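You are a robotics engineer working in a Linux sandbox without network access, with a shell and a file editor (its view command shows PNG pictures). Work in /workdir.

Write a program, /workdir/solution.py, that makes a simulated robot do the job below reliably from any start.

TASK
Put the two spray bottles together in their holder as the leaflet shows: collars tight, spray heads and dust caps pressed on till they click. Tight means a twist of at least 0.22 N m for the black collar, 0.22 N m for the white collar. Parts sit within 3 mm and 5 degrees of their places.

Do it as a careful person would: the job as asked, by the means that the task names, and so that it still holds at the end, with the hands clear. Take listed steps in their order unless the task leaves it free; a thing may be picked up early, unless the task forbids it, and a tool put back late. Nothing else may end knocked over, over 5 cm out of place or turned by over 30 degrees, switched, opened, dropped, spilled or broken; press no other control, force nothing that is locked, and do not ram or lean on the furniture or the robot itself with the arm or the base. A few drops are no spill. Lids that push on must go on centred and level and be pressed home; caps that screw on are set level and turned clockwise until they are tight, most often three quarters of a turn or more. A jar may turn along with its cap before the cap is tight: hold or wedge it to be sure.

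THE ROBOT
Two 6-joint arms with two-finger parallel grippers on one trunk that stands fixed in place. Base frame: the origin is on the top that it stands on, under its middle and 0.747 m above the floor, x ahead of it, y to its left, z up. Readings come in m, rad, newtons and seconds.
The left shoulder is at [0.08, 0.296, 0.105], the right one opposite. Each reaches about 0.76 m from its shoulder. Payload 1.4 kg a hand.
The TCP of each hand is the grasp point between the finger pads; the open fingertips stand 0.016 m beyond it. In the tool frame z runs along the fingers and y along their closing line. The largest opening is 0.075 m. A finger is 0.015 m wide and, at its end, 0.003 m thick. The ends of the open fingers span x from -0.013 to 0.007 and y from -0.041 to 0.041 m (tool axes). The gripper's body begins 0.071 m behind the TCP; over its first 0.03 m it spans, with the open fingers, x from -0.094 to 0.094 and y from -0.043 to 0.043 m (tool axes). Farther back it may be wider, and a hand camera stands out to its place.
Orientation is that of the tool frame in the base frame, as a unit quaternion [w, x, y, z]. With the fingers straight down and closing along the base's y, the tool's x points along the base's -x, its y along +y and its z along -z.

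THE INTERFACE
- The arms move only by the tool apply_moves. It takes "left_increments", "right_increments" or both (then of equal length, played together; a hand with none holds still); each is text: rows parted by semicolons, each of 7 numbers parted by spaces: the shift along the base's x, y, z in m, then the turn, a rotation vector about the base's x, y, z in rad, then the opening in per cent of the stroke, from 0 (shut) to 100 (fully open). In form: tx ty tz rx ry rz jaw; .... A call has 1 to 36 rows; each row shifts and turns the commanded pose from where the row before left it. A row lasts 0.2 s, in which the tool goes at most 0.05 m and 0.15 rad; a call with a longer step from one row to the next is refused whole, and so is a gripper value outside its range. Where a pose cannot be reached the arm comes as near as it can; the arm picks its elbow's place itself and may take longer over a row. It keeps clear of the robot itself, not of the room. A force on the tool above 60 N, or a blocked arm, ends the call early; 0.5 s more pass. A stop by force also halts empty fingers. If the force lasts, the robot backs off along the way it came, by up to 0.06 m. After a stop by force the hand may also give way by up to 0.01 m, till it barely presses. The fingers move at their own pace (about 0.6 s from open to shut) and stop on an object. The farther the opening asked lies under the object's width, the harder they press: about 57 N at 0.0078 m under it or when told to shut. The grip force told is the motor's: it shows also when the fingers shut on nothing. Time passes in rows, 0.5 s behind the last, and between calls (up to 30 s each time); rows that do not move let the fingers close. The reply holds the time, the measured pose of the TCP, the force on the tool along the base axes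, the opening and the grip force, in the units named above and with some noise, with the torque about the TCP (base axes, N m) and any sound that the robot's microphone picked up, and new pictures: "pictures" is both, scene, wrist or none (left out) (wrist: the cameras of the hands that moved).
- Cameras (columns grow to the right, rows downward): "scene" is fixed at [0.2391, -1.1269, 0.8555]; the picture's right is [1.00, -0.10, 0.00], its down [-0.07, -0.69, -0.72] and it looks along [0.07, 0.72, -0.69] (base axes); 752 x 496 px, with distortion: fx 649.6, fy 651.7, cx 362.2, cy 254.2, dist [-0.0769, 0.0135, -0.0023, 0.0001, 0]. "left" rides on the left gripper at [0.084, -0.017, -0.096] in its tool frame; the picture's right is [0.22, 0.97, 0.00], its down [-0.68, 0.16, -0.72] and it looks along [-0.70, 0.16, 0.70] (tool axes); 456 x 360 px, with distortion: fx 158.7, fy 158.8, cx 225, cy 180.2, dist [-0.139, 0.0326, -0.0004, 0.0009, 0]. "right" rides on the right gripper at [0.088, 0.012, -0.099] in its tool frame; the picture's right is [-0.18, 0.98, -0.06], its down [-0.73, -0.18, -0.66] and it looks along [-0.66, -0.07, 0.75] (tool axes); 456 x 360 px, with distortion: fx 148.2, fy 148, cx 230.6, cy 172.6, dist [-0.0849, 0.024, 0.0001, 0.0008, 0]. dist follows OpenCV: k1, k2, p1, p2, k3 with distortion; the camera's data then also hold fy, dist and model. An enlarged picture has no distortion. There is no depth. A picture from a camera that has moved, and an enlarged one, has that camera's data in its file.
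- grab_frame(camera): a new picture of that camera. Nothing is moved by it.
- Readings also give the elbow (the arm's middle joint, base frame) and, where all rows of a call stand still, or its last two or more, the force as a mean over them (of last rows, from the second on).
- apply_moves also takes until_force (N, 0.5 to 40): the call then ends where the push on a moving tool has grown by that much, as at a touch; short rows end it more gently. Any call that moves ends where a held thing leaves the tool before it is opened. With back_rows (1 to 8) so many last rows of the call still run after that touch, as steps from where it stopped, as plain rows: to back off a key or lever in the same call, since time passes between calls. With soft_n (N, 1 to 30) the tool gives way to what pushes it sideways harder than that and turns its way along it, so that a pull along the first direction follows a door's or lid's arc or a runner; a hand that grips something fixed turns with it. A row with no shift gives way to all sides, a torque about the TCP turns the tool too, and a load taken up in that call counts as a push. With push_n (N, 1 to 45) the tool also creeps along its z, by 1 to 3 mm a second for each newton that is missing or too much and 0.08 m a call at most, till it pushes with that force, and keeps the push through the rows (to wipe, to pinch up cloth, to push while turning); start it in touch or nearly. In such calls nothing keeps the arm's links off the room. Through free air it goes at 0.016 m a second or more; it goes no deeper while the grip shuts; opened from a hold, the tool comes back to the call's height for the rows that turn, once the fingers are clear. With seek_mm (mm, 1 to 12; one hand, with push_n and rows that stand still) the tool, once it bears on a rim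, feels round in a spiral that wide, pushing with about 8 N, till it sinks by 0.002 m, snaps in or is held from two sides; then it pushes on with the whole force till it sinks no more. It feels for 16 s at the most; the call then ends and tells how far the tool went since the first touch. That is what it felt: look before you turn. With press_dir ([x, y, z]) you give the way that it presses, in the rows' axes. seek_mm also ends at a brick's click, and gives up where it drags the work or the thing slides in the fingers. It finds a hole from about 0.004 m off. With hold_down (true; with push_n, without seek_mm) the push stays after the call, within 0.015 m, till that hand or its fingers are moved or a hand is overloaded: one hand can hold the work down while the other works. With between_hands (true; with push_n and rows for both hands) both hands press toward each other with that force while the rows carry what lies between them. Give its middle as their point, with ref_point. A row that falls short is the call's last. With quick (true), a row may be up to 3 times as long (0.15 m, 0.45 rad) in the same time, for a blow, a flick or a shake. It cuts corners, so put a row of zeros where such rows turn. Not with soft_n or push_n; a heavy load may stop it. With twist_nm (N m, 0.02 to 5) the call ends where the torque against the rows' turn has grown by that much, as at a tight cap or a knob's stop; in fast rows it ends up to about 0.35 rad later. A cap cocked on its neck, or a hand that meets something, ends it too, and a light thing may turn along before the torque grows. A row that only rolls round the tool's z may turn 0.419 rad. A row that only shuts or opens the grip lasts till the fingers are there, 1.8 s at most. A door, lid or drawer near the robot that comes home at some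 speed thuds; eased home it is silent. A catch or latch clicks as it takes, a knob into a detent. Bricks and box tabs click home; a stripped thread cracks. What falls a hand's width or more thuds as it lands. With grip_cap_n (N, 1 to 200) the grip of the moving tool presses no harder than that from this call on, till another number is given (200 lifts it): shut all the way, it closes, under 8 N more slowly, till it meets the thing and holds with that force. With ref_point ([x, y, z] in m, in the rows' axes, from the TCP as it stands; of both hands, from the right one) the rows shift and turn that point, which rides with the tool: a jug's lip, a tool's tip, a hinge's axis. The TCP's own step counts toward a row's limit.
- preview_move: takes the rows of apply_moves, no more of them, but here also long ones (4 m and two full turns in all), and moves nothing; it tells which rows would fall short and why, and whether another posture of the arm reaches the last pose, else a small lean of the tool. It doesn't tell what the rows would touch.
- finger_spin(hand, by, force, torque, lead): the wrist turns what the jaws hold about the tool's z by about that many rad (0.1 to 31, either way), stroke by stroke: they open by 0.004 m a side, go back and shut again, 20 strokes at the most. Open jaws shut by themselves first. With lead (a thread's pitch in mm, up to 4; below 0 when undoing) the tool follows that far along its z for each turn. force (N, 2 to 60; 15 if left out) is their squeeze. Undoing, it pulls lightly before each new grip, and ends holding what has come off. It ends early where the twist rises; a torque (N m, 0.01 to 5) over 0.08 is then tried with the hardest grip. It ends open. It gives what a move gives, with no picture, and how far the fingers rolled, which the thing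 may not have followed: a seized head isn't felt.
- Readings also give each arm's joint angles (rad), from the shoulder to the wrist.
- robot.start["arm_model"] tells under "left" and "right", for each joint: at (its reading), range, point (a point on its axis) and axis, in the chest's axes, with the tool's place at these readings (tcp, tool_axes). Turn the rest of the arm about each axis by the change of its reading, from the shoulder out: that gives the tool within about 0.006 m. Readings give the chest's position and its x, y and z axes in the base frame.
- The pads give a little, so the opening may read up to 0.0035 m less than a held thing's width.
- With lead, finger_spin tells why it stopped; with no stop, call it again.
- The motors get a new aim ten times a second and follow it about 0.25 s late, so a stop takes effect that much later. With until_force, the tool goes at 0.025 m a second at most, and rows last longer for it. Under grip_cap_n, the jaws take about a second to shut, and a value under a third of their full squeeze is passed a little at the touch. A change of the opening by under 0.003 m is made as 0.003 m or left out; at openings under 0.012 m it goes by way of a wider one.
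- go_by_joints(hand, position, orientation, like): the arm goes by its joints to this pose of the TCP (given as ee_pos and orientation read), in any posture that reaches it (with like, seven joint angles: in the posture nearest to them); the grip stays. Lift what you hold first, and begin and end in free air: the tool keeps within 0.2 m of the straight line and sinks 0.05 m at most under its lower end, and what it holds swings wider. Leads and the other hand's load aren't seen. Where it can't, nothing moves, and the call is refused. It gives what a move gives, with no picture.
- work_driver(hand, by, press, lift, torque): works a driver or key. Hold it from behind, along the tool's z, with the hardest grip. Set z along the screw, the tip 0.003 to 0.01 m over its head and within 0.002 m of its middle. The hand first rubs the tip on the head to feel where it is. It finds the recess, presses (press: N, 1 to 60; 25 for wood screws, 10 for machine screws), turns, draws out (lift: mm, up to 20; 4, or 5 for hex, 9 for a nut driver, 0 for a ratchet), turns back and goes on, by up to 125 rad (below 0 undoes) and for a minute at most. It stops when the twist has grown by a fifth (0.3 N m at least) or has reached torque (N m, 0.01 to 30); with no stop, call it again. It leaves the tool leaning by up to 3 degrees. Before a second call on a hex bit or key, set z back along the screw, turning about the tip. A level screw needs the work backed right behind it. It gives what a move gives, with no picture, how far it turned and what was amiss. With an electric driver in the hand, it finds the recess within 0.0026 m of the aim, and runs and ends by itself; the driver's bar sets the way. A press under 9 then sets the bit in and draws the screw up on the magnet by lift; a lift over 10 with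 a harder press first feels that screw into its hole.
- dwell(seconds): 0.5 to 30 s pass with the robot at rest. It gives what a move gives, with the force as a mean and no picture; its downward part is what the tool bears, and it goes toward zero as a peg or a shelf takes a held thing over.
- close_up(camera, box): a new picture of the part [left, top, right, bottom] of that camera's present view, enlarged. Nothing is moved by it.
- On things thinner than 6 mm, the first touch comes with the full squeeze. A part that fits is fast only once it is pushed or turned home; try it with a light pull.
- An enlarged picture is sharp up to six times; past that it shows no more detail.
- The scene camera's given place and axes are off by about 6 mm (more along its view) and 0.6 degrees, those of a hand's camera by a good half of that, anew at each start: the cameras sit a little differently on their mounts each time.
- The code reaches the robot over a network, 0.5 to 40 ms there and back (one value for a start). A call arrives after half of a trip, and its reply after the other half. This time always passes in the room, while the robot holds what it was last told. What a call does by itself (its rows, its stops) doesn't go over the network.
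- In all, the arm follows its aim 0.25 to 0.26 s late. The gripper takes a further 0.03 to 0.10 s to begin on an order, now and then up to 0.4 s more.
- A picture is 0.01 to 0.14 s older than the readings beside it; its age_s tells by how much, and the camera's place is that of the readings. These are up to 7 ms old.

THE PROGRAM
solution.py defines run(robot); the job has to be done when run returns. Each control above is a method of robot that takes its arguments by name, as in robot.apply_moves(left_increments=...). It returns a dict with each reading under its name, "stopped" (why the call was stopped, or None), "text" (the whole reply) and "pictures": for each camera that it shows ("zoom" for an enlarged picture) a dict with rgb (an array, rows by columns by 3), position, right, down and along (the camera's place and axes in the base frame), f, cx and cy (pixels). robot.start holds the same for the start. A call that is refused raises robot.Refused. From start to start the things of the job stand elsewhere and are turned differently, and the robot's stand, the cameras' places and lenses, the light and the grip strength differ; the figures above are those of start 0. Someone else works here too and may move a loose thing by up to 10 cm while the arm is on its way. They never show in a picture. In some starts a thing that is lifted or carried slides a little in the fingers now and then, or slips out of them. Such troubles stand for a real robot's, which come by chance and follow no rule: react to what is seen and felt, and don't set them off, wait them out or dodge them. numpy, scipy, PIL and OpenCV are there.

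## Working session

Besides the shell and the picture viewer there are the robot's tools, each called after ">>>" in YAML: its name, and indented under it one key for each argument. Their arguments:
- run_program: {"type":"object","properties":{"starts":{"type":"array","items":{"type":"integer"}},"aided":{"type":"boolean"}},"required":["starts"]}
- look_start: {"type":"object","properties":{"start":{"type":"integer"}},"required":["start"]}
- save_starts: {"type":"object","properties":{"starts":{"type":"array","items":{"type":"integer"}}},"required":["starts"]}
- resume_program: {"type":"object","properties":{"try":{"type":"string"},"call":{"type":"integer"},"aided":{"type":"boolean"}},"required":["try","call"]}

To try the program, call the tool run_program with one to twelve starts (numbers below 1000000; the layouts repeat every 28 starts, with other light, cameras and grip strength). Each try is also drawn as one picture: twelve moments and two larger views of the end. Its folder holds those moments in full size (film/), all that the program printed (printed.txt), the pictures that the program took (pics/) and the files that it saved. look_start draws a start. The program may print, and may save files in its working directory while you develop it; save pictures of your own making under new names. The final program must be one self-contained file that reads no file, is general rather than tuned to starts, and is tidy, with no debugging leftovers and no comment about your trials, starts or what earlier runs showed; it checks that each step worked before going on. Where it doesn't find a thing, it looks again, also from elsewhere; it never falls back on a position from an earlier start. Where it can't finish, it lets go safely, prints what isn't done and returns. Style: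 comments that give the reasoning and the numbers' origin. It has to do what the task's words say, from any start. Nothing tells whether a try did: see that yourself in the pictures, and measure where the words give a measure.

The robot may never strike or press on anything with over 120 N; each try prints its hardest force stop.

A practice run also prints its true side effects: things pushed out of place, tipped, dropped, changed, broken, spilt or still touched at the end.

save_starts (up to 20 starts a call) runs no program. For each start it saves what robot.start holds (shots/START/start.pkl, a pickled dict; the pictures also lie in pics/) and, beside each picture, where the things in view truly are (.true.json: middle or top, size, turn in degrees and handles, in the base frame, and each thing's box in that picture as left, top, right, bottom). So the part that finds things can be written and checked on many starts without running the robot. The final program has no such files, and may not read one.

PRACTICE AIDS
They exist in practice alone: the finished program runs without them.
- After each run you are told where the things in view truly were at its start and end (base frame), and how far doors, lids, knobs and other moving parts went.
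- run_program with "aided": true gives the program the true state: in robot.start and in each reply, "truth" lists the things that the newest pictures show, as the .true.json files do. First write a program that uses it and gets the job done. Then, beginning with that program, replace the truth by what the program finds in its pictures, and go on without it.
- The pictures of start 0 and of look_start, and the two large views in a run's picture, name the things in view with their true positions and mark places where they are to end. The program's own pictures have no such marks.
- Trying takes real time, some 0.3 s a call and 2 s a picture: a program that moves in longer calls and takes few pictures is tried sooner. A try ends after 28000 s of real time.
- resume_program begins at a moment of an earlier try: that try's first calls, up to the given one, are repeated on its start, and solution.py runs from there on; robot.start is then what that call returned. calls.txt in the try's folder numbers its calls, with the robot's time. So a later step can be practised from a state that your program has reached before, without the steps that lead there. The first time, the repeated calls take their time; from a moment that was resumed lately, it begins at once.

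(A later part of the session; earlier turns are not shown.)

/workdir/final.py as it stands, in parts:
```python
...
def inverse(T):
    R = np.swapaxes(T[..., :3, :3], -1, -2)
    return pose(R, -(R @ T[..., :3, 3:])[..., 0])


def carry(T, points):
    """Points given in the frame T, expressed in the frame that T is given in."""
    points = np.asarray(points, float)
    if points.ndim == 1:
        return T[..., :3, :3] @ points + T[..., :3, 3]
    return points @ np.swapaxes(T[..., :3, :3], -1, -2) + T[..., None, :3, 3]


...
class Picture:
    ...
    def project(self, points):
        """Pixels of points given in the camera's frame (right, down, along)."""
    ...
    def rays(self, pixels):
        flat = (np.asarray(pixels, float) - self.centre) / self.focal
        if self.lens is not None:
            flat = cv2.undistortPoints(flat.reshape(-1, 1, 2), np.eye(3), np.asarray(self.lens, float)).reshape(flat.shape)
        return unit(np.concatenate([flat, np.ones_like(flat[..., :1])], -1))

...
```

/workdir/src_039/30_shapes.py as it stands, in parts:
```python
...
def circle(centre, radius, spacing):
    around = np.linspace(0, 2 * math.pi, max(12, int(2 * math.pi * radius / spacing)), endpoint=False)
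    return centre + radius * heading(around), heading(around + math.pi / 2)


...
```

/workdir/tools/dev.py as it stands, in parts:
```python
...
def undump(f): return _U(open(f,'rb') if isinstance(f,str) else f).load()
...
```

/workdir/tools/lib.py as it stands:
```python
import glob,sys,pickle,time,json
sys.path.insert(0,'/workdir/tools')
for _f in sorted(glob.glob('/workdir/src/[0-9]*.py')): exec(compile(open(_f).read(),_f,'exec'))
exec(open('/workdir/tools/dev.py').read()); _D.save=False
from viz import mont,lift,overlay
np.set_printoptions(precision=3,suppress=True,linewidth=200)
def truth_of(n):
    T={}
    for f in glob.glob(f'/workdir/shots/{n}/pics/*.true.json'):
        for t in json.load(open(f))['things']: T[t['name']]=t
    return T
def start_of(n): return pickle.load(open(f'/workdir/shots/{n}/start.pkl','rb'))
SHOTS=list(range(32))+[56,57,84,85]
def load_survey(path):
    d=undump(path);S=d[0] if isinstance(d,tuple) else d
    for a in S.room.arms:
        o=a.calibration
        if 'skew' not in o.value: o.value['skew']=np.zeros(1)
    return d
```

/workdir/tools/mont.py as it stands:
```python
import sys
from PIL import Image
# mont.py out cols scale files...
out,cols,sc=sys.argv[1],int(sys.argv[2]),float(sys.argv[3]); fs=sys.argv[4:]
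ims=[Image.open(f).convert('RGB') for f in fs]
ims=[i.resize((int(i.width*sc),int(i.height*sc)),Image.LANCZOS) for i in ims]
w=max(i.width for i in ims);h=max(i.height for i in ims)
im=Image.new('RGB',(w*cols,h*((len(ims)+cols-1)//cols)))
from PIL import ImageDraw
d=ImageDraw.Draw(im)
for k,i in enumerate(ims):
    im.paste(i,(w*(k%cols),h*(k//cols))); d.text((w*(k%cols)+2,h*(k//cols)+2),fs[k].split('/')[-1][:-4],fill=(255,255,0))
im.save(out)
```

```bash
cd /workdir && cat src/84_grasping.py src/85_handling.py
```

```text
# ---------------------------------------------------------------------------------------------
# Choosing grasps. The parts are round, so the tool may stand at any bearing about their axis, but
# its tilt to that axis stays as it was picked. Where no one grasp suits both a part's resting
# place and its seat, the part is set down in between, and the other arm may take it on from there.
# ---------------------------------------------------------------------------------------------

# height: where on its axis a part is held. floor: how low on it the fingertips may come. width: its
# thickness there. squeeze: N. lift: how far above its seat it is clear of what it goes into or over.
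Hold = namedtuple("Hold", "height floor width squeeze lift")
HOLDS = {"bottle": Hold(0.048, 0.030, 0.0436, 35, 0.026), "pump": Hold(0.0098, 0.0028, 0.0118, 20, 0.089),
         "collar": Hold(0.0072, 0.0, 0.0276, 25, 0.032), "head": Hold(0.0083, 0.0, 0.0144, 20, 0.013),
         "cap": Hold(0.019, 0.005, 0.0249, 20, 0.033)}
Grasp = namedtuple("Grasp", "tool width cost")    # tool: its pose in the part's frame
Pick = namedtuple("Pick", "arm grasp turned opening goal")
FINGERTIP = 0.016    # beyond the TCP
PADS = upright([0, 0, 0.009])    # where they touch a part, in the tool frame
BEARINGS = np.arange(0, 360, 10) * DEG
SPINS = upright([0, 0, 0], BEARINGS)
HOP_COST = 1.0       # for each pick
FAR_ARM_COST = 3.0   # for the arm that stands farther from the holder
TURN_COSTS = (8, 5, 2, 0.7, 0.4, 0.2, 0)    # by the steps of bearing through which a collar can be screwed on at first


def grasps_of(part, scale):
    """All grasps of a part, as one Grasp of arrays. Deep ones from straight above, across the axis, cost least."""
    hold, shape, found = HOLDS[part.kind], part.shape, []
    for past, cost in ((0.008, 0), (0.0055, 0.15), (0.0035, 0.6)):    # how far the fingertips reach past the axis
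        for tilt in np.arange(-175, 181, 5) * DEG:
            R, height = about(1, -tilt) @ FINGERS_DOWN, hold.height + 0.0022 * math.cos(tilt)
            if height - past * math.cos(tilt) - 0.0065 * abs(math.sin(tilt)) > hold.floor:    # the tips are 13 mm wide
                found.append((pose(R, UP * height - R[:, 2] * (FINGERTIP - past)), hold.width, cost + 0.5 * abs(tilt)))
        if is_small(part):
            for R in about(0, [math.pi / 2, -math.pi / 2]) @ FINGERS_DOWN:    # end to end, only to shift it
                found.append((pose(R, shape.middle - R[:, 2] * (FINGERTIP - past)), shape.top / scale, cost + 1.5))
    return Grasp(*(np.array(column) for column in zip(*found)))


def lies(place):
    return bool(abs(place[2, 2]) < 0.7)


def drawn_back(arm, T, distance):
    """Tool poses moved away from the work, half along the fingers and half upward.

    Far out the tool also tips outward a little, since the arm may have no length to spare.
    """
    outward = (T[..., :3, 3] - arm.links.foot) * [1, 1, 0]
    tip = np.cross(unit(outward), UP) * (1.5 * distance * (norm(outward) > 0.3))[..., None]
    return pose(rot(tip) @ T[..., :3, :3], T[..., :3, 3] + distance * unit(UP - T[..., :3, 2]))


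class Grasping(Search):
    held = None     # the part in the worker's hand
    grip = None     # its pose in the tool frame
    width = None    # its thickness between the pads
    landing = None  # the tool's pose when that part met its seat, for as long as it may have caught there

    def standoff(self, part):
        """From how far the fingers come at a part, so that they start clear of it."""
        height = (inverse(self.grip) @ PADS)[2, 3] if part is self.held else HOLDS[part.kind].height
        return part.shape.top - height + 0.022

    def awkwardness(self, arm, part, tools, opening, lift, care):
        """A cost for each tool pose and the way to and from it; infinite where the arm cannot do that.

        lift: how far the tool must be able to go straight up. care: 1 for the full margins.
        """
        # The fingers come from above, and a part on the table leaves no room for one finger much below the other.
        cost = np.where((np.abs(tools[:, 2, 1]) < 0.55) & (tools[:, 2, 2] < 0.05), 8 * tools[:, 2, 1] ** 2, np.inf)
        ignore = [part] + [self.worker] * (arm is not self.worker)    # the worker would make room first
        for station in range(3 if lift else 2):
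            left = np.flatnonzero(np.isfinite(cost))
            if not len(left):
                break
            T = tools[left]
            q = arm.calibration.joints([T, drawn_back(arm, T, self.standoff(part)), shifted(T, UP * lift)][station])
            slack = arm.slack(q)
            cost[left] += np.where(slack > 0.04 * care, np.maximum(0.25 - slack, 0), np.inf)
            left, q = left[slack > 0.04 * care], q[slack > 0.04 * care]
            gaps = arm.ball_gaps(q, opening, ignore=ignore)
            gaps[:, FINGERTIPS] += 0.0025    # they have to come close to what the part rests on
            strain = 0.04 * np.abs(q[:, 5]) + 0.15 * (q[:, 4] - math.pi / 2) ** 2 + 12 * norm(np.maximum(0.015 - gaps, 0))
            cost[left] += np.where(gaps.min(-1) > 0.004 * care, strain, np.inf)
        left = np.flatnonzero(np.isfinite(cost))
        for share in (0.4, 0.55, 0.7):    # of the camera's line of sight, which should be clear as well
            cost[left] += 25 * np.maximum(0.015 - self.room.gaps(carry(tools[left], share * arm.calibration.mount[:3, 3]), [arm, *ignore]), 0)
        return cost

    def options(self, arm, part, grasps, place, play=0.011, lift=0.0, twist=False, care=1.0, spins=SPINS):
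        """For each grasp of a part at that place: the least cost, and the place as turned about its axis for it.

        play: by how much the jaws are wider than the part. twist: whether the tool is to turn clockwise from there.
        """
        turned = place @ spins
        tools, cost = turned @ grasps.tool[:, None], np.zeros((len(grasps.tool), len(spins)))
        for width in np.unique(grasps.width):
            rows = grasps.width == width
            cost[rows] = self.awkwardness(arm, part, tools[rows].reshape(-1, 4, 4), width + play, lift, care).reshape(-1, len(spins))
        if twist:
            ahead = [np.roll(cost, step, 1) for step in range(len(TURN_COSTS))]
            cost = np.min([np.mean(ahead[:steps + 1], 0) + extra for steps, extra in enumerate(TURN_COSTS)], 0)
        return cost.min(1), turned[cost.argmin(1)]

    def ways_to_pick(self, arm, part, grasps):
        """For each grasp: its cost, the part's pose once the jaws have shut, and their play before."""
        centre, lift = carry(part.pose, UP * HOLDS[part.kind].height), HOLDS[part.kind].lift * self.sunk(part)
        # Where room is short the jaws open less, or meet a small lying part askew: it swivels as they close.
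        skews = np.array([0, 0] + [-10, 10, -20, 20] * (lies(part.pose) and is_small(part))) * DEG
        plays = np.append(0.012, 0.006 + 0.02 * np.abs(skews[1:]))
        places = upright(centre, skews) @ shifted(part.pose, -centre)
        costs, turned = (np.array(c) for c in zip(*[self.options(arm, part, grasps, place, play, lift)
                                                    for place, play in zip(places, plays)]))
        costs[1:] += 0.5 + 4 * np.abs(skews[1:, None])
        best = costs.argmin(0)
        return costs.min(0), turned[best, np.arange(len(best))], plays[best]

    def sunk(self, part):
        """Whether a part stands in or over something, so that it has to come off straight up."""
        return not lies(part.pose) and part.pose[2, 2] > 0 and part.pose[2, 3] > 0.005

    def free_places(self, part, count, lean):
        """Poses in which the part could be let go, leaning by up to that much, from which it drops onto a face."""
        # Between things that stand on the table there is table.
        corners = np.array(self.on_table + [self.holder.middle] + [arm.links.foot for arm in self.room.arms] * 2) * [1, 1, 0]
        spots = self.random.dirichlet(np.full(len(corners), 0.15), 600) @ corners
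        gaps = self.room.gaps(spots + UP * 0.005, [part, *self.room.arms])
        spots = spots[np.argsort(-np.minimum(gaps, 0.07), kind="stable")[:count]]
        faces = ALL_FACES[part.kind][:2] + ["side"]
        return [self.random.choice(resting_poses(part.shape, spot, faces[n % len(faces)], self.random.uniform(-0.7, 1) * lean))
                for n, spot in enumerate(spots)]

    def plan(self, part, seat, twist=False):
        """The next pick on a part's way to its seat. Its goal is a place to set it down, or None for the seat.

        Returns None if the fingers cannot get round the part where it is.
        """
        grasps, arms, places = grasps_of(part, self.scale), self.arms_by_distance(self.holder.middle), []
        picks = [self.ways_to_pick(arm, part, grasps) for arm in arms]
        if not np.isfinite([pick[0] for pick in picks]).any():
            return None
        # By place (where it is, its seat, then free places), arm and grasp.
        costs = [[pick[0] for pick in picks],
                 np.array([self.options(arm, part, grasps, seat, lift=HOLDS[part.kind].lift, twist=twist)[0] for arm in arms])]
        if part.kind == "head":    # only from 5 degrees back to 25 forward can the wrist push hard, and the camera aim well
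            tilts = np.arctan2(grasps.tool[:, 0, 2], -grasps.tool[:, 2, 2])
            costs[1] += np.clip(np.abs(tilts / DEG - 10) - 15, 0, 25) / 4
        extra = HOP_COST + grasps.cost + [[0], [FAR_ARM_COST]]
        for more, lean, good_enough in ((0, 0, 4), (18, 0, 7), (24, 0, np.inf), (48, 0.4, np.inf)):
            for place in self.free_places(part, more, lean):
                places.append(place)
                costs.append([self.options(arm, part, grasps, place, care=1.2, spins=SPINS[::3])[0] for arm in arms])
            table = np.array(costs)
            hops = np.array([(row + table + extra).min((1, 2)) for row in table])
            onward = np.where(np.arange(len(hops)) == 1, 0, np.inf)
            for _ in range(3):
                onward = np.minimum(onward, (hops + onward).min(1))
            goal = (hops[0] + onward).argmin()
            if (hops[0] + onward)[goal] < good_enough:
                who, how = np.unravel_index((table[0] + table[goal] + extra).argmin(), extra.shape)
                grasp = Grasp(*(column[how] for column in grasps))
                trace("plan " + part.name, arms[who].side, "goal", goal, "tilt %.0f" % (math.atan2(grasp.tool[0, 2], -grasp.tool[2, 2]) / DEG), "w", grasp.width,
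                      "costs", np.array([table[0, who, how], table[goal, who, how], grasp.cost, onward[goal]]), "play", picks[who][2][how])
                return Pick(arms[who], grasp, inverse(part.pose) @ picks[who][1][how], grasp.width + picks[who][2][how],
                            None if goal == 1 else places[goal - 2])
        raise Trouble(f"no grasp takes the {part.name} to its place")


# ---------------------------------------------------------------------------------------------
# Picking parts up and setting them down.
# ---------------------------------------------------------------------------------------------

class Handling(Grasping):
    @property
    def held_pose(self):
        return self.worker.tool @ self.grip

    def load(self):
        balls = self.held.shape.balls()
        return [np.column_stack([carry(self.grip, balls[:, :3]), balls[:, 3]])]

    def blockers(self, picture, part):
        """What may hide a resting part: the other things on the map, and the one in the hand."""
        held = [moved_hull(h, inverse(picture.eye) @ self.held_pose) for h in self.held.shape.hulls] if self.held else []
        return self.room.blockers(picture, [part]) + held

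    def sighting(self, part, guesses, reach, height):
        """A close-up of a resting part and its fit from each guess; None for one that the picture does not bear out."""
        points = surround(part.shape, part.pose, reach + 0.004)
        picture = self.worker.look(points[points[:, 2] > part.pose[2, 3] - 0.04 - reach])    # not a pump's hidden tube
        if picture is None:
            return None, [None] * len(guesses)
        fits = [fit_resting(picture, part.shape, [guess], self.blockers(picture, part), reach, height) for guess in guesses]
        trace("see " + part.name, *[x for fit in fits if fit for x in (fit, fit.x * 1e3)], fits[0] and fits[0].pose[:3, 3] * 1e3)
        part.vanished = all(fit and fit.score < 0.12 and fit.share > 0.5 for fit in fits)
        return picture, [fit if fit and fit.score > LEAST_SCORE[part.kind] - 0.1 and len(fit.support) > 50 and fit.share > 0.15
                         and abs(fit.x[2]) < 0.003 + 2 * height else None for fit in fits]

    def measure(self, part, reach, height=0.001):
        """Place a resting part anew, within reach of where it is thought to be; False if it is not there."""
        _, (fit,) = self.sighting(part, [part.pose], reach, height)
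        if fit:
            part.pose = fit.pose
        return bool(fit)

    def come_close(self, part, side):
        """Bring the camera near a part, as much as may be on that side of it; False if it cannot get there."""
        arm, target = self.worker, carry(part.pose, UP * HOLDS[part.kind].height)
        q, eyes = arm.viewpoints(target, 0.14 if is_small(part) else 0.18, 0.28, 0.025)
        away = eyes[:, :3, 3] - target
        merit = unit(away) @ unit(side + UP) - 4 * norm(away) - 0.1 * norm(q - arm.joints) + 9 * self.room.in_sight(part, target, eyes)
        return arm.try_travel(q[np.argsort(-merit)])

    def inspect(self, part):
        """Make sure from close by that a loose part is what and where it seems, and which end of it is which."""
        lead = 0.06 * part.pose[2, 2]    # a head looks much the same either way up, but seldom stands on its top
        flip = pose(about(0, math.pi), 2 * part.shape.middle)
        for side in np.outer([1, -1], part.pose[:3, 2]) if lies(part.pose) else [unit(self.worker.links.foot - part.middle)]:
            self.come_close(part, side)
            guesses = [part.pose, part.pose @ flip] if is_small(part) else [part.pose]
            picture, fits = self.sighting(part, guesses, 0.007 if self.sunk(part) else 0.014, 0.002)
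            best = best_fit(filter(None, fits))
            if best is None:
                return False
            part.pose = best.pose if best is fits[0] else best.pose @ flip
            scores = [fit.score if fit else LEAST_SCORE[part.kind] - 0.1 for fit in fits]
            lead += scores[0] - scores[-1]
            if not self.sunk(part):
                if self.coloured_like(picture, part.kind, part.pose, self.room.blockers(picture, [part])) not in (part, None):
                    return False
        trace("lead", lead)
        if lead < 0:
            part.pose = part.pose @ flip
        return True

    def track_down(self, part):
        """Have a fresh, close sighting of a loose part. If it is no longer where it was, search from there."""
        for _ in range(4):
            place = part.last_seen if part.pose is None else part.middle
            self.employ(next(arm for arm in self.arms_by_distance(place) if len(arm.calibration.hand_views) >= 6))
            if part.pose is None:
                self.worker.rise(0.14)
                self.search([part], place, 0.09, ALL_FACES)
            if self.inspect(part):
                return
            self.mistakes.append((part, part.pose[:3, 3]))
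            self.lose(self.rack if self.in_rack(part) else part)
        raise Trouble(f"the {part.name} is not found")

    def grips_it(self):
        return -0.0039 < self.worker.opening - self.width < 0.0015    # the pads give by up to 3.5 mm

    def measure_held(self):
        """Fit the held part in the hand camera's picture, for it may have slid or turned between the pads.

        Returns whether the picture bears it out. If it does not, the part is taken to sit as it did.
        """
        arm, part = self.worker, self.held
        if not self.grips_it():
            raise Trouble(f"the fingers are not on the {part.name}")
        picture = arm.look(surround(part.shape, self.held_pose, 0.012))
        to_camera, blockers = inverse(arm.calibration.mount), self.room.blockers(picture, [part])
        from_pads = inverse(PADS) @ self.grip

        def place(x):
            return [to_camera @ nudged(PADS, x) @ from_pads]

        def fitted(spread, start):
            return Fit([(picture, part.shape, blockers)], place, spread, start, (12, 8, 4, 2.5))

        guesses = [place([0, 0, 0, 0, tilt, 0])[0] for tilt in np.linspace(-0.3, 0.3, 21)]
        starts = [between(PADS, arm.calibration.mount @ T @ inverse(from_pads))
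                  for _, T in likely_places(picture, part.shape, guesses, blockers, 0.01)]
        slid = best_fit(fitted([0.005, 0.001, 0.005, 0.02, 0.2, 0.02], start) for start in [None] + starts)
        # One camera tells distance poorly, so if the part has hardly moved, what was known of it still counts.
        stayed = best_fit(fitted([0.0006, 0.001, 0.0006, 0.01, 0.04, 0.01], start) for start in (None, slid.x))
        fit = slid if norm(slid.x[:3]) > 0.002 and slid.score > stayed.score else stayed
        trace("held " + part.name, fit, fit.x * 1e3, "w", arm.opening * 1e3)
        if fit.score < LEAST_SCORE[part.kind] - (0.08 if fit is slid else 0.15):
            return False
        self.grip = nudged(PADS, fit.x) @ from_pads
        return True

    def seize(self, part, pick):
        """Shut the fingers on a part, looking twice on the way: someone may have moved it."""
        self.employ(pick.arm)
        arm, grasp = self.worker, pick.turned @ pick.grasp.tool
        wary = self.tries[part] % 2    # by the next try it has been seen afresh, so then it is these views that are poor
        arm.asked_opening = pick.opening + pick.grasp.width * (self.scale - 1)
        arm.travel(arm.calibration.joints(drawn_back(arm, part.pose @ grasp, self.standoff(part))))
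        for reach, distance in ((0.008, 0.6 * self.standoff(part)), (0.004, 0)):
            if not self.measure(part, reach) and (part.vanished or distance and wary):
                raise Trouble(f"the {part.name} is not where it was")
            arm.settle(drawn_back(arm, part.pose @ grasp, distance), 0.0007 + 0.02 * distance)
        grips = [inverse(arm.tool) @ part.pose @ turned for turned in (pick.turned, np.eye(4))]    # swivelled by the jaws, or not
        grips = [shifted(grip, carry(inverse(pick.grasp.tool) - grip, UP * HOLDS[part.kind].height) * [0, 1, 0]) for grip in grips]    # and centred
        self.held, self.width, self.landing, part.pose = part, pick.grasp.width * self.scale, None, None
        arm.grip(0, grip_cap_n=HOLDS[part.kind].squeeze)
        for self.grip in grips:
            if self.grips_it() and self.measure_held():
                return
        self.grip = grips[0]
        if wary or not self.grips_it():
            self.release()
            raise Trouble(f"the fingers have not got the {part.name}")

    def seize_in_place(self, part, place):
        part.pose = place
        pick = self.plan(part, place)
        if pick is None:
            raise Trouble(f"the fingers cannot get at the {part.name}")
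        self.seize(part, pick)

    def pick_up(self, part, pick):
        sunk = self.sunk(part)
        self.seize(part, pick)
        arm = self.worker
        arm.pursue(shifted(arm.tool, UP * HOLDS[part.kind].lift) if sunk else drawn_back(arm, arm.tool, self.standoff(part)))

    def bring(self, places, lift, twist=False):
        """Carry the held part to lift above the handiest of the places. Returns that place, turned to suit the arm."""
        arm, grasp = self.worker, Grasp(inverse(self.grip)[None], np.array([self.width]), 0)
        choices = [self.options(arm, self.held, grasp, place, 0.008, lift, twist, care=0.3) for place in places]
        (cost,), (place,) = min(choices, key=lambda choice: choice[0][0])
        if not np.isfinite(cost):
            raise Trouble(f"the {self.held.name} cannot be set down as it is held")
        arm.travel(arm.calibration.joints(shifted(place, UP * lift) @ grasp.tool[0]), self.load(), 0.15)
        return place

    def release(self):
        arm, part, standoff = self.worker, self.held, self.standoff(self.held)
        part.pose, self.held = self.held_pose, None
        arm.relax()
        arm.grip(arm.opening + 0.009)
        arm.pursue(drawn_back(arm, arm.tool, standoff))

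    def set_down(self, places):
        part, place = self.held, self.bring(places, 0.012)
        with suppress(Trouble):
            self.measure_held()
        self.worker.descend(place @ inverse(self.grip), 0.012)
        self.release()
        part.pose = place

    def draw_out(self, part):
        """With the shut fingertips behind it, draw a part to where the fingers can get round it."""
        arm, centre, height = self.worker, part.middle * [1, 1, 0], min(1.2 * part.middle[2], 0.014)

        def stations(choices):
            """A choice: joint angles that only give the tool's turn, the bearing of the draw, how far behind it starts."""
            ways, behind = heading(choices[:, 6]), choices[:, 7:]
            starts = pose(arm.links.tool(choices[:, :6])[:, :3, :3], centre + UP * height - ways * behind) @ upright(-UP * FINGERTIP)
            ends = shifted(starts, ways * (behind + 0.045))
            return np.array([shifted(starts, UP * 0.025), starts, ends, shifted(ends, UP * 0.025 - ways * 0.006)])

        def cost(choices):
            """Low where the part ends in the open, at a handy distance. Above 5 where the arm cannot do it."""
            tools, ways = stations(choices), heading(choices[:, 6])
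            room = np.min([self.room.gaps(centre + UP * 0.005 + ways * far, [part, arm]) for far in (0.02, 0.04, 0.06)], 0)
            total = (np.abs(norm(centre + ways * 0.06 - arm.links.foot) - 0.33) - np.minimum(room, 0.04) + choices[:, 7]
                     + 0.03 * tools[0, :, 2, 2] + 0.02 * np.abs((tools[0, :, :3, 0] * ways).sum(1)))
            joints = [arm.calibration.joints(T) for T in tools]
            able = (room > part.shape.radius) & (np.min([arm.slack(q) for q in joints], 0) > 0.04)
            for number, q in enumerate(joints):
                gaps = arm.ball_gaps(q[able], 0.002, ignore=[part] * (number > 1))
                total[able] += 2 * norm(np.maximum(0.025 - gaps, 0)) + 10 * (gaps.min(-1) < 0.003) * (1 - 100 * gaps.min(-1))
            return np.where(able, total, np.inf)

        bearing = math.atan2(*(centre - arm.links.foot)[1::-1])
        best, costs = cheapest(cost, [bearing - 0.6, 0, 1.4, 0.6, 0.9, -2, -math.pi, 0.012],
                               [bearing + 0.6, 0, 3.1, 0.6, 2.2, 2, math.pi, 0.045], 3000, self.random)
        if costs[0] > 5:
            raise Trouble(f"the fingers cannot get at the {part.name}")
        above, start, end, clear = stations(best)[:, 0]
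        trace("draw", costs[0], best[0])
        arm.asked_opening = 0.002
        arm.travel(arm.calibration.joints(above))
        arm.settle(above, 0.001)
        for T in (start, start, shifted(start, (end - start)[:3, 3] / 2), end, clear):
            arm.pursue(T, 0.03)
        self.lose(part)

    def fetch(self, part, seat):
        """Get a part into a hand in such a way that it can go to its seat."""
        for _ in range(6):
            self.track_down(part)
            pick = self.plan(part, seat, part.kind == "collar")
            if pick is None:
                self.draw_out(part)
                continue
            self.pick_up(part, pick)
            if pick.goal is None:
                return
            self.set_down([pick.goal])
        raise Trouble(f"no grasp takes the {part.name} to its place")
```

```bash
cd /workdir && grep -n "CHECKPOINT cap1" runs/039_start242/printed.txt; awk '/CHECKPOINT cap1_874/{f=1} f' runs/039_start242/printed.txt | grep -vE "lower|press|stops so far" | cut -c1-200 | head -70
```

```text
512:CHECKPOINT cap1_874 874 real 1385
520:CHECKPOINT cap1_882 882 real 1398
528:CHECKPOINT cap1_890 890 real 1413
536:CHECKPOINT cap1_897 897 real 1426
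544:CHECKPOINT cap1_904 904 real 1433
553:CHECKPOINT cap1_913 913 real 1443
CHECKPOINT cap1_874 874 real 1385
#876 see clear cap [f153 s0.38 sh0.57] [ 4.32 -1.55  0.03 -4.46] [f154 s0.34 sh0.61] [11.54 -7.02 -0.31 -4.15] [282.23 -39.36  12.54]
#878 see clear cap [f155 s0.34 sh0.80] [-7.39  4.5   0.   -1.19] [f156 s0.37 sh0.80] [-7.51  4.43  0.32 -0.35] [274.85 -34.84  12.55]
#878 lead 0.005
clear cap: the fingers cannot get at the clear cap
#878 TROUBLE TRUE [0.348, -0.234, 0.01] z[-0.002, 0.023] yaw 147 tilt 90
#881 see amber bottle [f157 s0.46 sh0.48] [1.25 0.01 0.59 0.1 ] [ 275.31 -275.94    8.58]
#882 see blue bottle [f158 s0.54 sh0.68] [ 0.51 -0.72  0.4  -0.5 ] [ 328.88 -313.03    8.4 ]
CHECKPOINT cap1_882 882 real 1398
#884 see clear cap [f159 s0.63 sh0.47] [13.19 -0.97 -0.01  0.23] [f160 s0.66 sh0.46] [12.84 -0.28 -0.   -0.1 ] [287.9  -35.91  12.86]
#886 see clear cap [f161 s0.45 sh0.42] [-0.5   0.08 -0.03 -3.33] [f162 s0.47 sh0.42] [ 0.2  -0.27 -0.03 -3.83] [287.08 -35.08  12.83]
#886 lead -0.051
clear cap: the fingers cannot get at the clear cap
#886 TROUBLE TRUE [0.348, -0.234, 0.01] z[-0.002, 0.023] yaw 147 tilt 90
#889 see amber bottle [f163 s0.45 sh0.53] [0.86 0.33 0.67 0.15] [ 274.91 -275.62    8.66]
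#890 see blue bottle [f164 s0.51 sh0.74] [ 0.07 -0.54  0.77  0.25] [ 328.44 -312.85    8.76]
CHECKPOINT cap1_890 890 real 1413
#892 see clear cap [f165 s0.39 sh0.40] [-1.54  0.94 -0.06 -0.64] [f166 s0.38 sh0.38] [-1.68  1.01 -0.01  0.09] [316.33 -49.4   12.76]
#894 see clear cap [f167 s0.58 sh0.42] [ 2.41 -0.81  0.    1.32] [f168 s0.59 sh0.43] [ 3.06 -1.13  0.01  1.2 ] [318.74 -50.18  12.77]
#894 lead 0.016
clear cap: the fingers cannot get at the clear cap
#894 TROUBLE TRUE [0.348, -0.234, 0.01] z[-0.002, 0.023] yaw 147 tilt 90
#896 see amber bottle [f169 s0.47 sh0.53] [ 2.2   0.03 -0.01  0.77] [ 276.26 -275.92    7.98]
#897 see blue bottle [f170 s0.59 sh0.48] [ 1.67 -0.45  0.17  1.09] [ 330.04 -312.76    8.16]
CHECKPOINT cap1_897 897 real 1426
#899 see clear cap [f171 s0.52 sh0.41] [-1.92  1.02 -0.06  1.32] [f172 s0.43 sh0.40] [ -1.84   1.24  -0.02 -24.57] [317.48 -49.46  12.71]
#901 see clear cap [f173 s0.59 sh0.40] [ 0.18  0.07 -0.02  4.75] [f174 s0.63 sh0.39] [0.11 0.12 0.03 4.4 ] [317.7  -49.32  12.68]
#901 lead 0.042
clear cap: the fingers cannot get at the clear cap
#901 TROUBLE TRUE [0.348, -0.234, 0.01] z[-0.002, 0.023] yaw 147 tilt 90
#903 see amber bottle [f175 s0.47 sh0.58] [1.6  1.08 0.65 0.72] [ 275.66 -274.88    8.64]
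#904 see blue bottle [f176 s0.46 sh0.73] [ 1.27 -0.67  0.21  1.56] [ 329.64 -312.98    8.21]
CHECKPOINT cap1_904 904 real 1433
#906 see clear cap [f177 s0.37 sh0.39] [ 7.05 -5.6   0.17 -6.99] [f178 s0.33 sh0.40] [ 9.46 -6.82  0.18 -3.48] [324.61 -54.99  12.91]
#908 see clear cap [f179 s0.57 sh0.58] [-7.1   4.09  0.05  2.74] [f180 s0.62 sh0.56] [-6.74  4.58  0.02  4.71] [317.53 -50.86  12.96]
#908 lead -0.013
clear cap: the fingers cannot get at the clear cap
#908 TROUBLE TRUE [0.348, -0.234, 0.01] z[-0.002, 0.023] yaw 147 tilt 90
#910 see amber bottle [f181 s0.40 sh0.36] [1.79 0.17 0.29 0.38] [ 275.85 -275.78    8.29]
#911 see blue bottle None
#913 see blue bottle [f182 s0.44 sh0.68] [ 0.76 -1.27  0.64 -0.62] [ 329.13 -313.58    8.63]
CHECKPOINT cap1_913 913 real 1443
#915 see clear cap [f183 s0.57 sh0.44] [-0.06 -0.27  0.02 22.68] [f184 s0.64 sh0.42] [-0.44  0.17  0.01  0.35] [287.54 -36.16  12.95]
#917 see clear cap [f185 s0.28 sh0.21] [  1.89   1.59   0.02 -75.91] [f186 s0.23 sh0.22] [  1.44   1.25   0.02 -43.48] [289.81 -32.67  12.95]
#929 is clear cap [f188 s0.63 sh1.00]
#929 found clear cap [ 355.33 -239.49   12.96] [-0.83  0.55  0.  ] TRUE [0.348, -0.234, 0.01] z[-0.002, 0.023] yaw 147 tilt 90
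#929 scan 0 []
#931 see clear cap [f189 s0.66 sh1.00] [ 0.4   0.84 -0.78  0.05] [f190 s0.34 sh1.00] [ 0.08  1.07 -0.31  1.9 ] [ 369.71 -247.94   12.17]
#933 see clear cap [f191 s0.54 sh1.00] [ 0.43 -0.42 -0.14  2.44] [f192 s0.40 sh1.00] [  0.21   1.1   -2.46 -11.84] [ 370.17 -248.33   12.04]
#933 lead 0.453
#933 plan clear cap right goal 1 tilt -65 w 0.025 costs [0.39 0.8  0.57 0.  ] play 0.012
#935 see clear cap [f193 s0.65 sh1.00] [ 0.05 -0.3   0.34 -4.84] [ 370.17 -248.7    12.38]
#938 see clear cap [f194 s0.67 sh1.00] [-0.01  1.29 -0.28  3.3 ] [ 370.19 -247.36   12.1 ]
#942 held clear cap [f195 s0.39 sh0.82] [ -1.46  -0.3   -1.    -5.56  -5.4  -11.93] w 23.600
#945 held clear cap [f196 s0.36 sh0.82] [ -0.11   0.12  -0.03  -4.83   2.77 -10.44] w 23.600
#946 see blue bottle [f197 s0.44 sh0.37] [ 0.16  0.67 -0.22  0.61] [ 329.29 -312.91    8.41]
#947 pinpoint [f198 s0.41 sh0.50] [ 0.06  0.09 -0.31]
#967 held clear cap [f199 s0.62 sh0.89] [ 0.27  0.14 -0.29  4.22 -2.33  9.01] w 24.400
#967 LEFT clear cap 0.493 [ 0.01 -1.05  0.85] [0. 0. 0.] False
#972 see blue bottle [f200 s0.50 sh0.48] [-0.99  0.59  0.39 -0.51] [ 328.3  -312.32    8.8 ]
#985 touch 1.577
#987    >> apply_moves heard: snap
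#991 see amber bottle [f201 s0.48 sh0.43] [ 1.75  0.25 -1.01  0.75] [ 275.81 -275.71    6.98]
#992 see blue bottle [f202 s0.51 sh0.48] [ 0.25 -0.07  0.86 -0.1 ] [ 328.62 -312.38    8.86]
Both spray bottles are together.
real 1536 cpu 180 MB 354
                                                                                                                                                                                                        
```

```bash
cd /workdir && grep -nE "clear cap|leaflet" runs/039_start242/printed.txt | head -14 | cut -c1-200; f=$(grep -m1 "is clear cap" runs/039_start242/printed.txt | sed -E 's/.*\[f([0-9]+).*/\1/'); cd runs/039_start242; python ../../tools/mont.py /tmp/m.png 3 0.9 $(printf "f%03da*" $f) f153a* f155a* f159a* f167a* f179a*
```

```text
1:#0 leaflet 1.901 [ 0.48 -0.16] 1.034
2:#3 leaflet 1.873 [ 0.48 -0.16] 1.034
7:#12 leaflet 2.866 [ 0.48 -0.14] 1.043
8:#14 leaflet 3.990 [ 0.48 -0.14] 1.044
11:#24 leaflet 4.663 [ 0.48 -0.15] 1.042
16:#38 leaflet 6.298 [ 0.48 -0.15] 1.043
22:#54 leaflet 7.594 [ 0.48 -0.14] 1.042
40:#82 scan 0 ['black pump', 'blue bottle', 'clear cap']
42:#116 scan 1 ['black pump', 'blue bottle', 'clear cap']
44:#124 scan 2 ['black pump', 'blue bottle', 'clear cap']
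48:#135 is clear cap [f31 s0.63 sh0.76]
49:#135 found clear cap [292.98 -45.19  12.51] [ 0.9  -0.44  0.  ] TRUE [0.348, -0.234, 0.01] z[-0.002, 0.023] yaw 147 tilt 90
513:#876 see clear cap [f153 s0.38 sh0.57] [ 4.32 -1.55  0.03 -4.46] [f154 s0.34 sh0.61] [11.54 -7.02 -0.31 -4.15] [282.23 -39.36  12.54]
514:#878 see clear cap [f155 s0.34 sh0.80] [-7.39  4.5   0.   -1.19] [f156 s0.37 sh0.80] [-7.51  4.43  0.32 -0.35] [274.85 -34.84  12.55]
```

View /tmp/m.png

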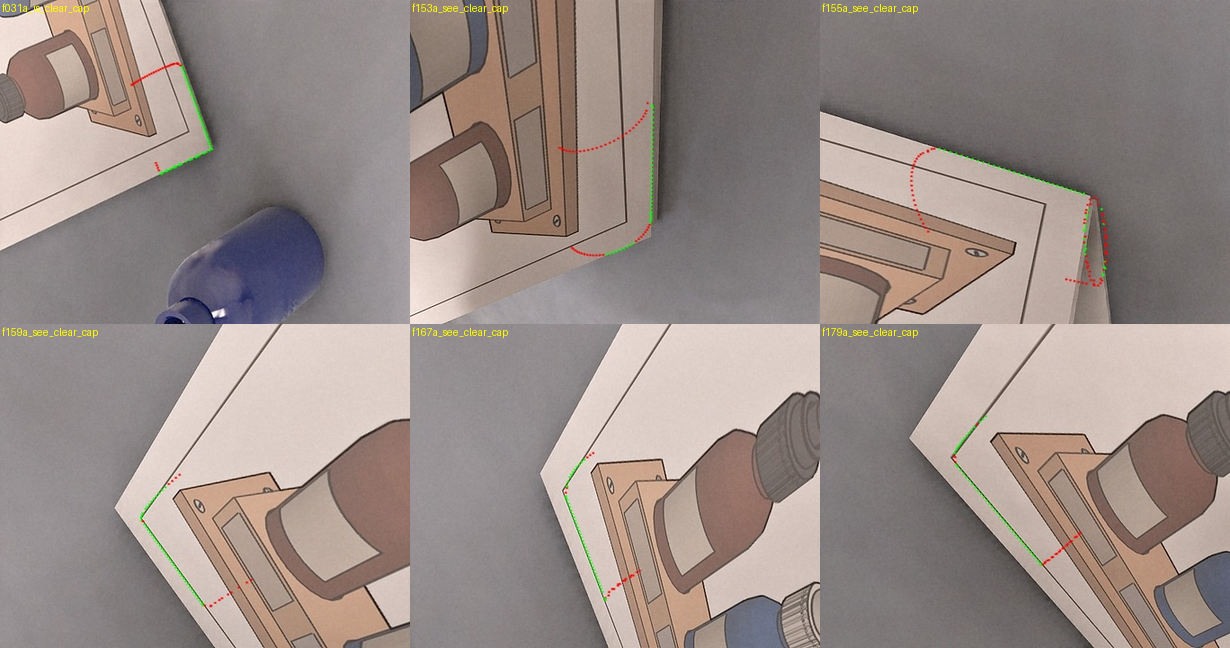

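```bash
cd /workdir && grep -n -A32 "^class Leaflet" src/30_shapes.py; cat > /tmp/c.py <<'E'
exec(open('/workdir/tools/lib.py').read())
job=undump('runs/039_start242/ck_cap1_874.pkl'); L=job.leaflet
p,spot,size,bl,sc,tr=undump('runs/039_start242/blob0135.pkl')
print([ (k,v) for k,v in tr.items() if 'leaflet' in k]); print(L.pose, L.middle); print(carry(L.pose,L.shape.corners)); print(p.eye[:3,3])
im=p.rgb.copy()
C=carry(L.pose,L.shape.corners)
for i in range(len(C)):
  for j in range(i):
    pts=carry(inverse(p.eye),np.linspace(C[i],C[j],300)); pts=pts[pts[:,2]>.02]
    for u,v in p.project(pts):
        if abs(u)<2000 and abs(v)<2000: cv2.circle(im,(int(u),int(v)),1,(255,0,0),-1)
r=p.eye[:3,:3]@p.rays(np.array([[235.,166]]))[0]; c=p.eye[:3,3]-r*p.eye[2,3]/r[2]; print('corner',c,carry(inverse(L.pose),c))
cv2.imwrite('/tmp/m.png',im[...,::-1])
E
python /tmp/c.py
```

```text
244:class Leaflet:
245-    """The leaflet: a board that leans back 30 degrees over a flat foot. Its print faces -y."""
246-
247-    WIDTH, LEAN, HEIGHT, FOOT = 0.425, 0.155, 0.268, 0.195    # it varies by 7 % as a whole
248-
249-    def __init__(self, scale):
250-        self.corners = scale * np.array([[x, y, z] for x in (-self.WIDTH / 2, self.WIDTH / 2)
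251-                                         for y, z in ((0, 0), (self.FOOT, 0), (self.LEAN, self.HEIGHT))])
252-        self.hulls = [hull(self.corners)]
253-        self.middle = (self.corners.min(0) + self.corners.max(0)) / 2
254-
255-    def distance(self, points):
256-        planes = self.hulls[0]
257-        return np.maximum((points @ planes[:, :3].T + planes[:, 3]).max(-1),
258-                          outside(np.abs(points - self.middle) - np.ptp(self.corners, axis=0) / 2))
259-
260-    def edges(self, eye):
261-        rim = self.corners[[0, 3, 5, 2, 0]]
262-        return [np.vstack(c) for c in zip(*[stretch(a, b, 0.008) for a, b in zip(rim, rim[1:])])]
263-
264-
265-class Thing:
266-    """Something on the table. pose is None while it is in a hand or while its place is not known."""
267-
268-    def __init__(self, name, shape, place=None):
269-        self.name, self.kind, self.shape, self.pose = name, name.split()[-1], shape, place
270-        self.last_seen, self.vanished = None, False    # vanished: its place was in plain view, and empty
271-
272-    @property
273-    def middle(self):
274-        return carry(self.pose, self.shape.middle)
275-
276-
[('leaflet', {'name': 'leaflet', 'centre': [0.507, -0.046, 0.139], 'size': [0.446, 0.205, 0.282], 'yaw': -26.0, 'tilt': 0, 'foot_top_z': [-0.002, 0.28], 'call': 135})]
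[[ 0.901  0.434  0.     0.477]
 [-0.434  0.901  0.    -0.145]
 [ 0.     0.     1.     0.   ]
 [ 0.     0.     0.     1.   ]] [ 0.521 -0.053  0.14 ]
[[ 0.277 -0.049  0.   ]
 [ 0.366  0.135  0.   ]
 [ 0.347  0.097  0.279]
 [ 0.677 -0.241  0.   ]
 [ 0.765 -0.058  0.   ]
 [ 0.747 -0.095  0.279]]
[ 0.18  -0.243  0.311]
corner [ 0.275 -0.043 -0.   ] [-0.226  0.004 -0.   ]
```

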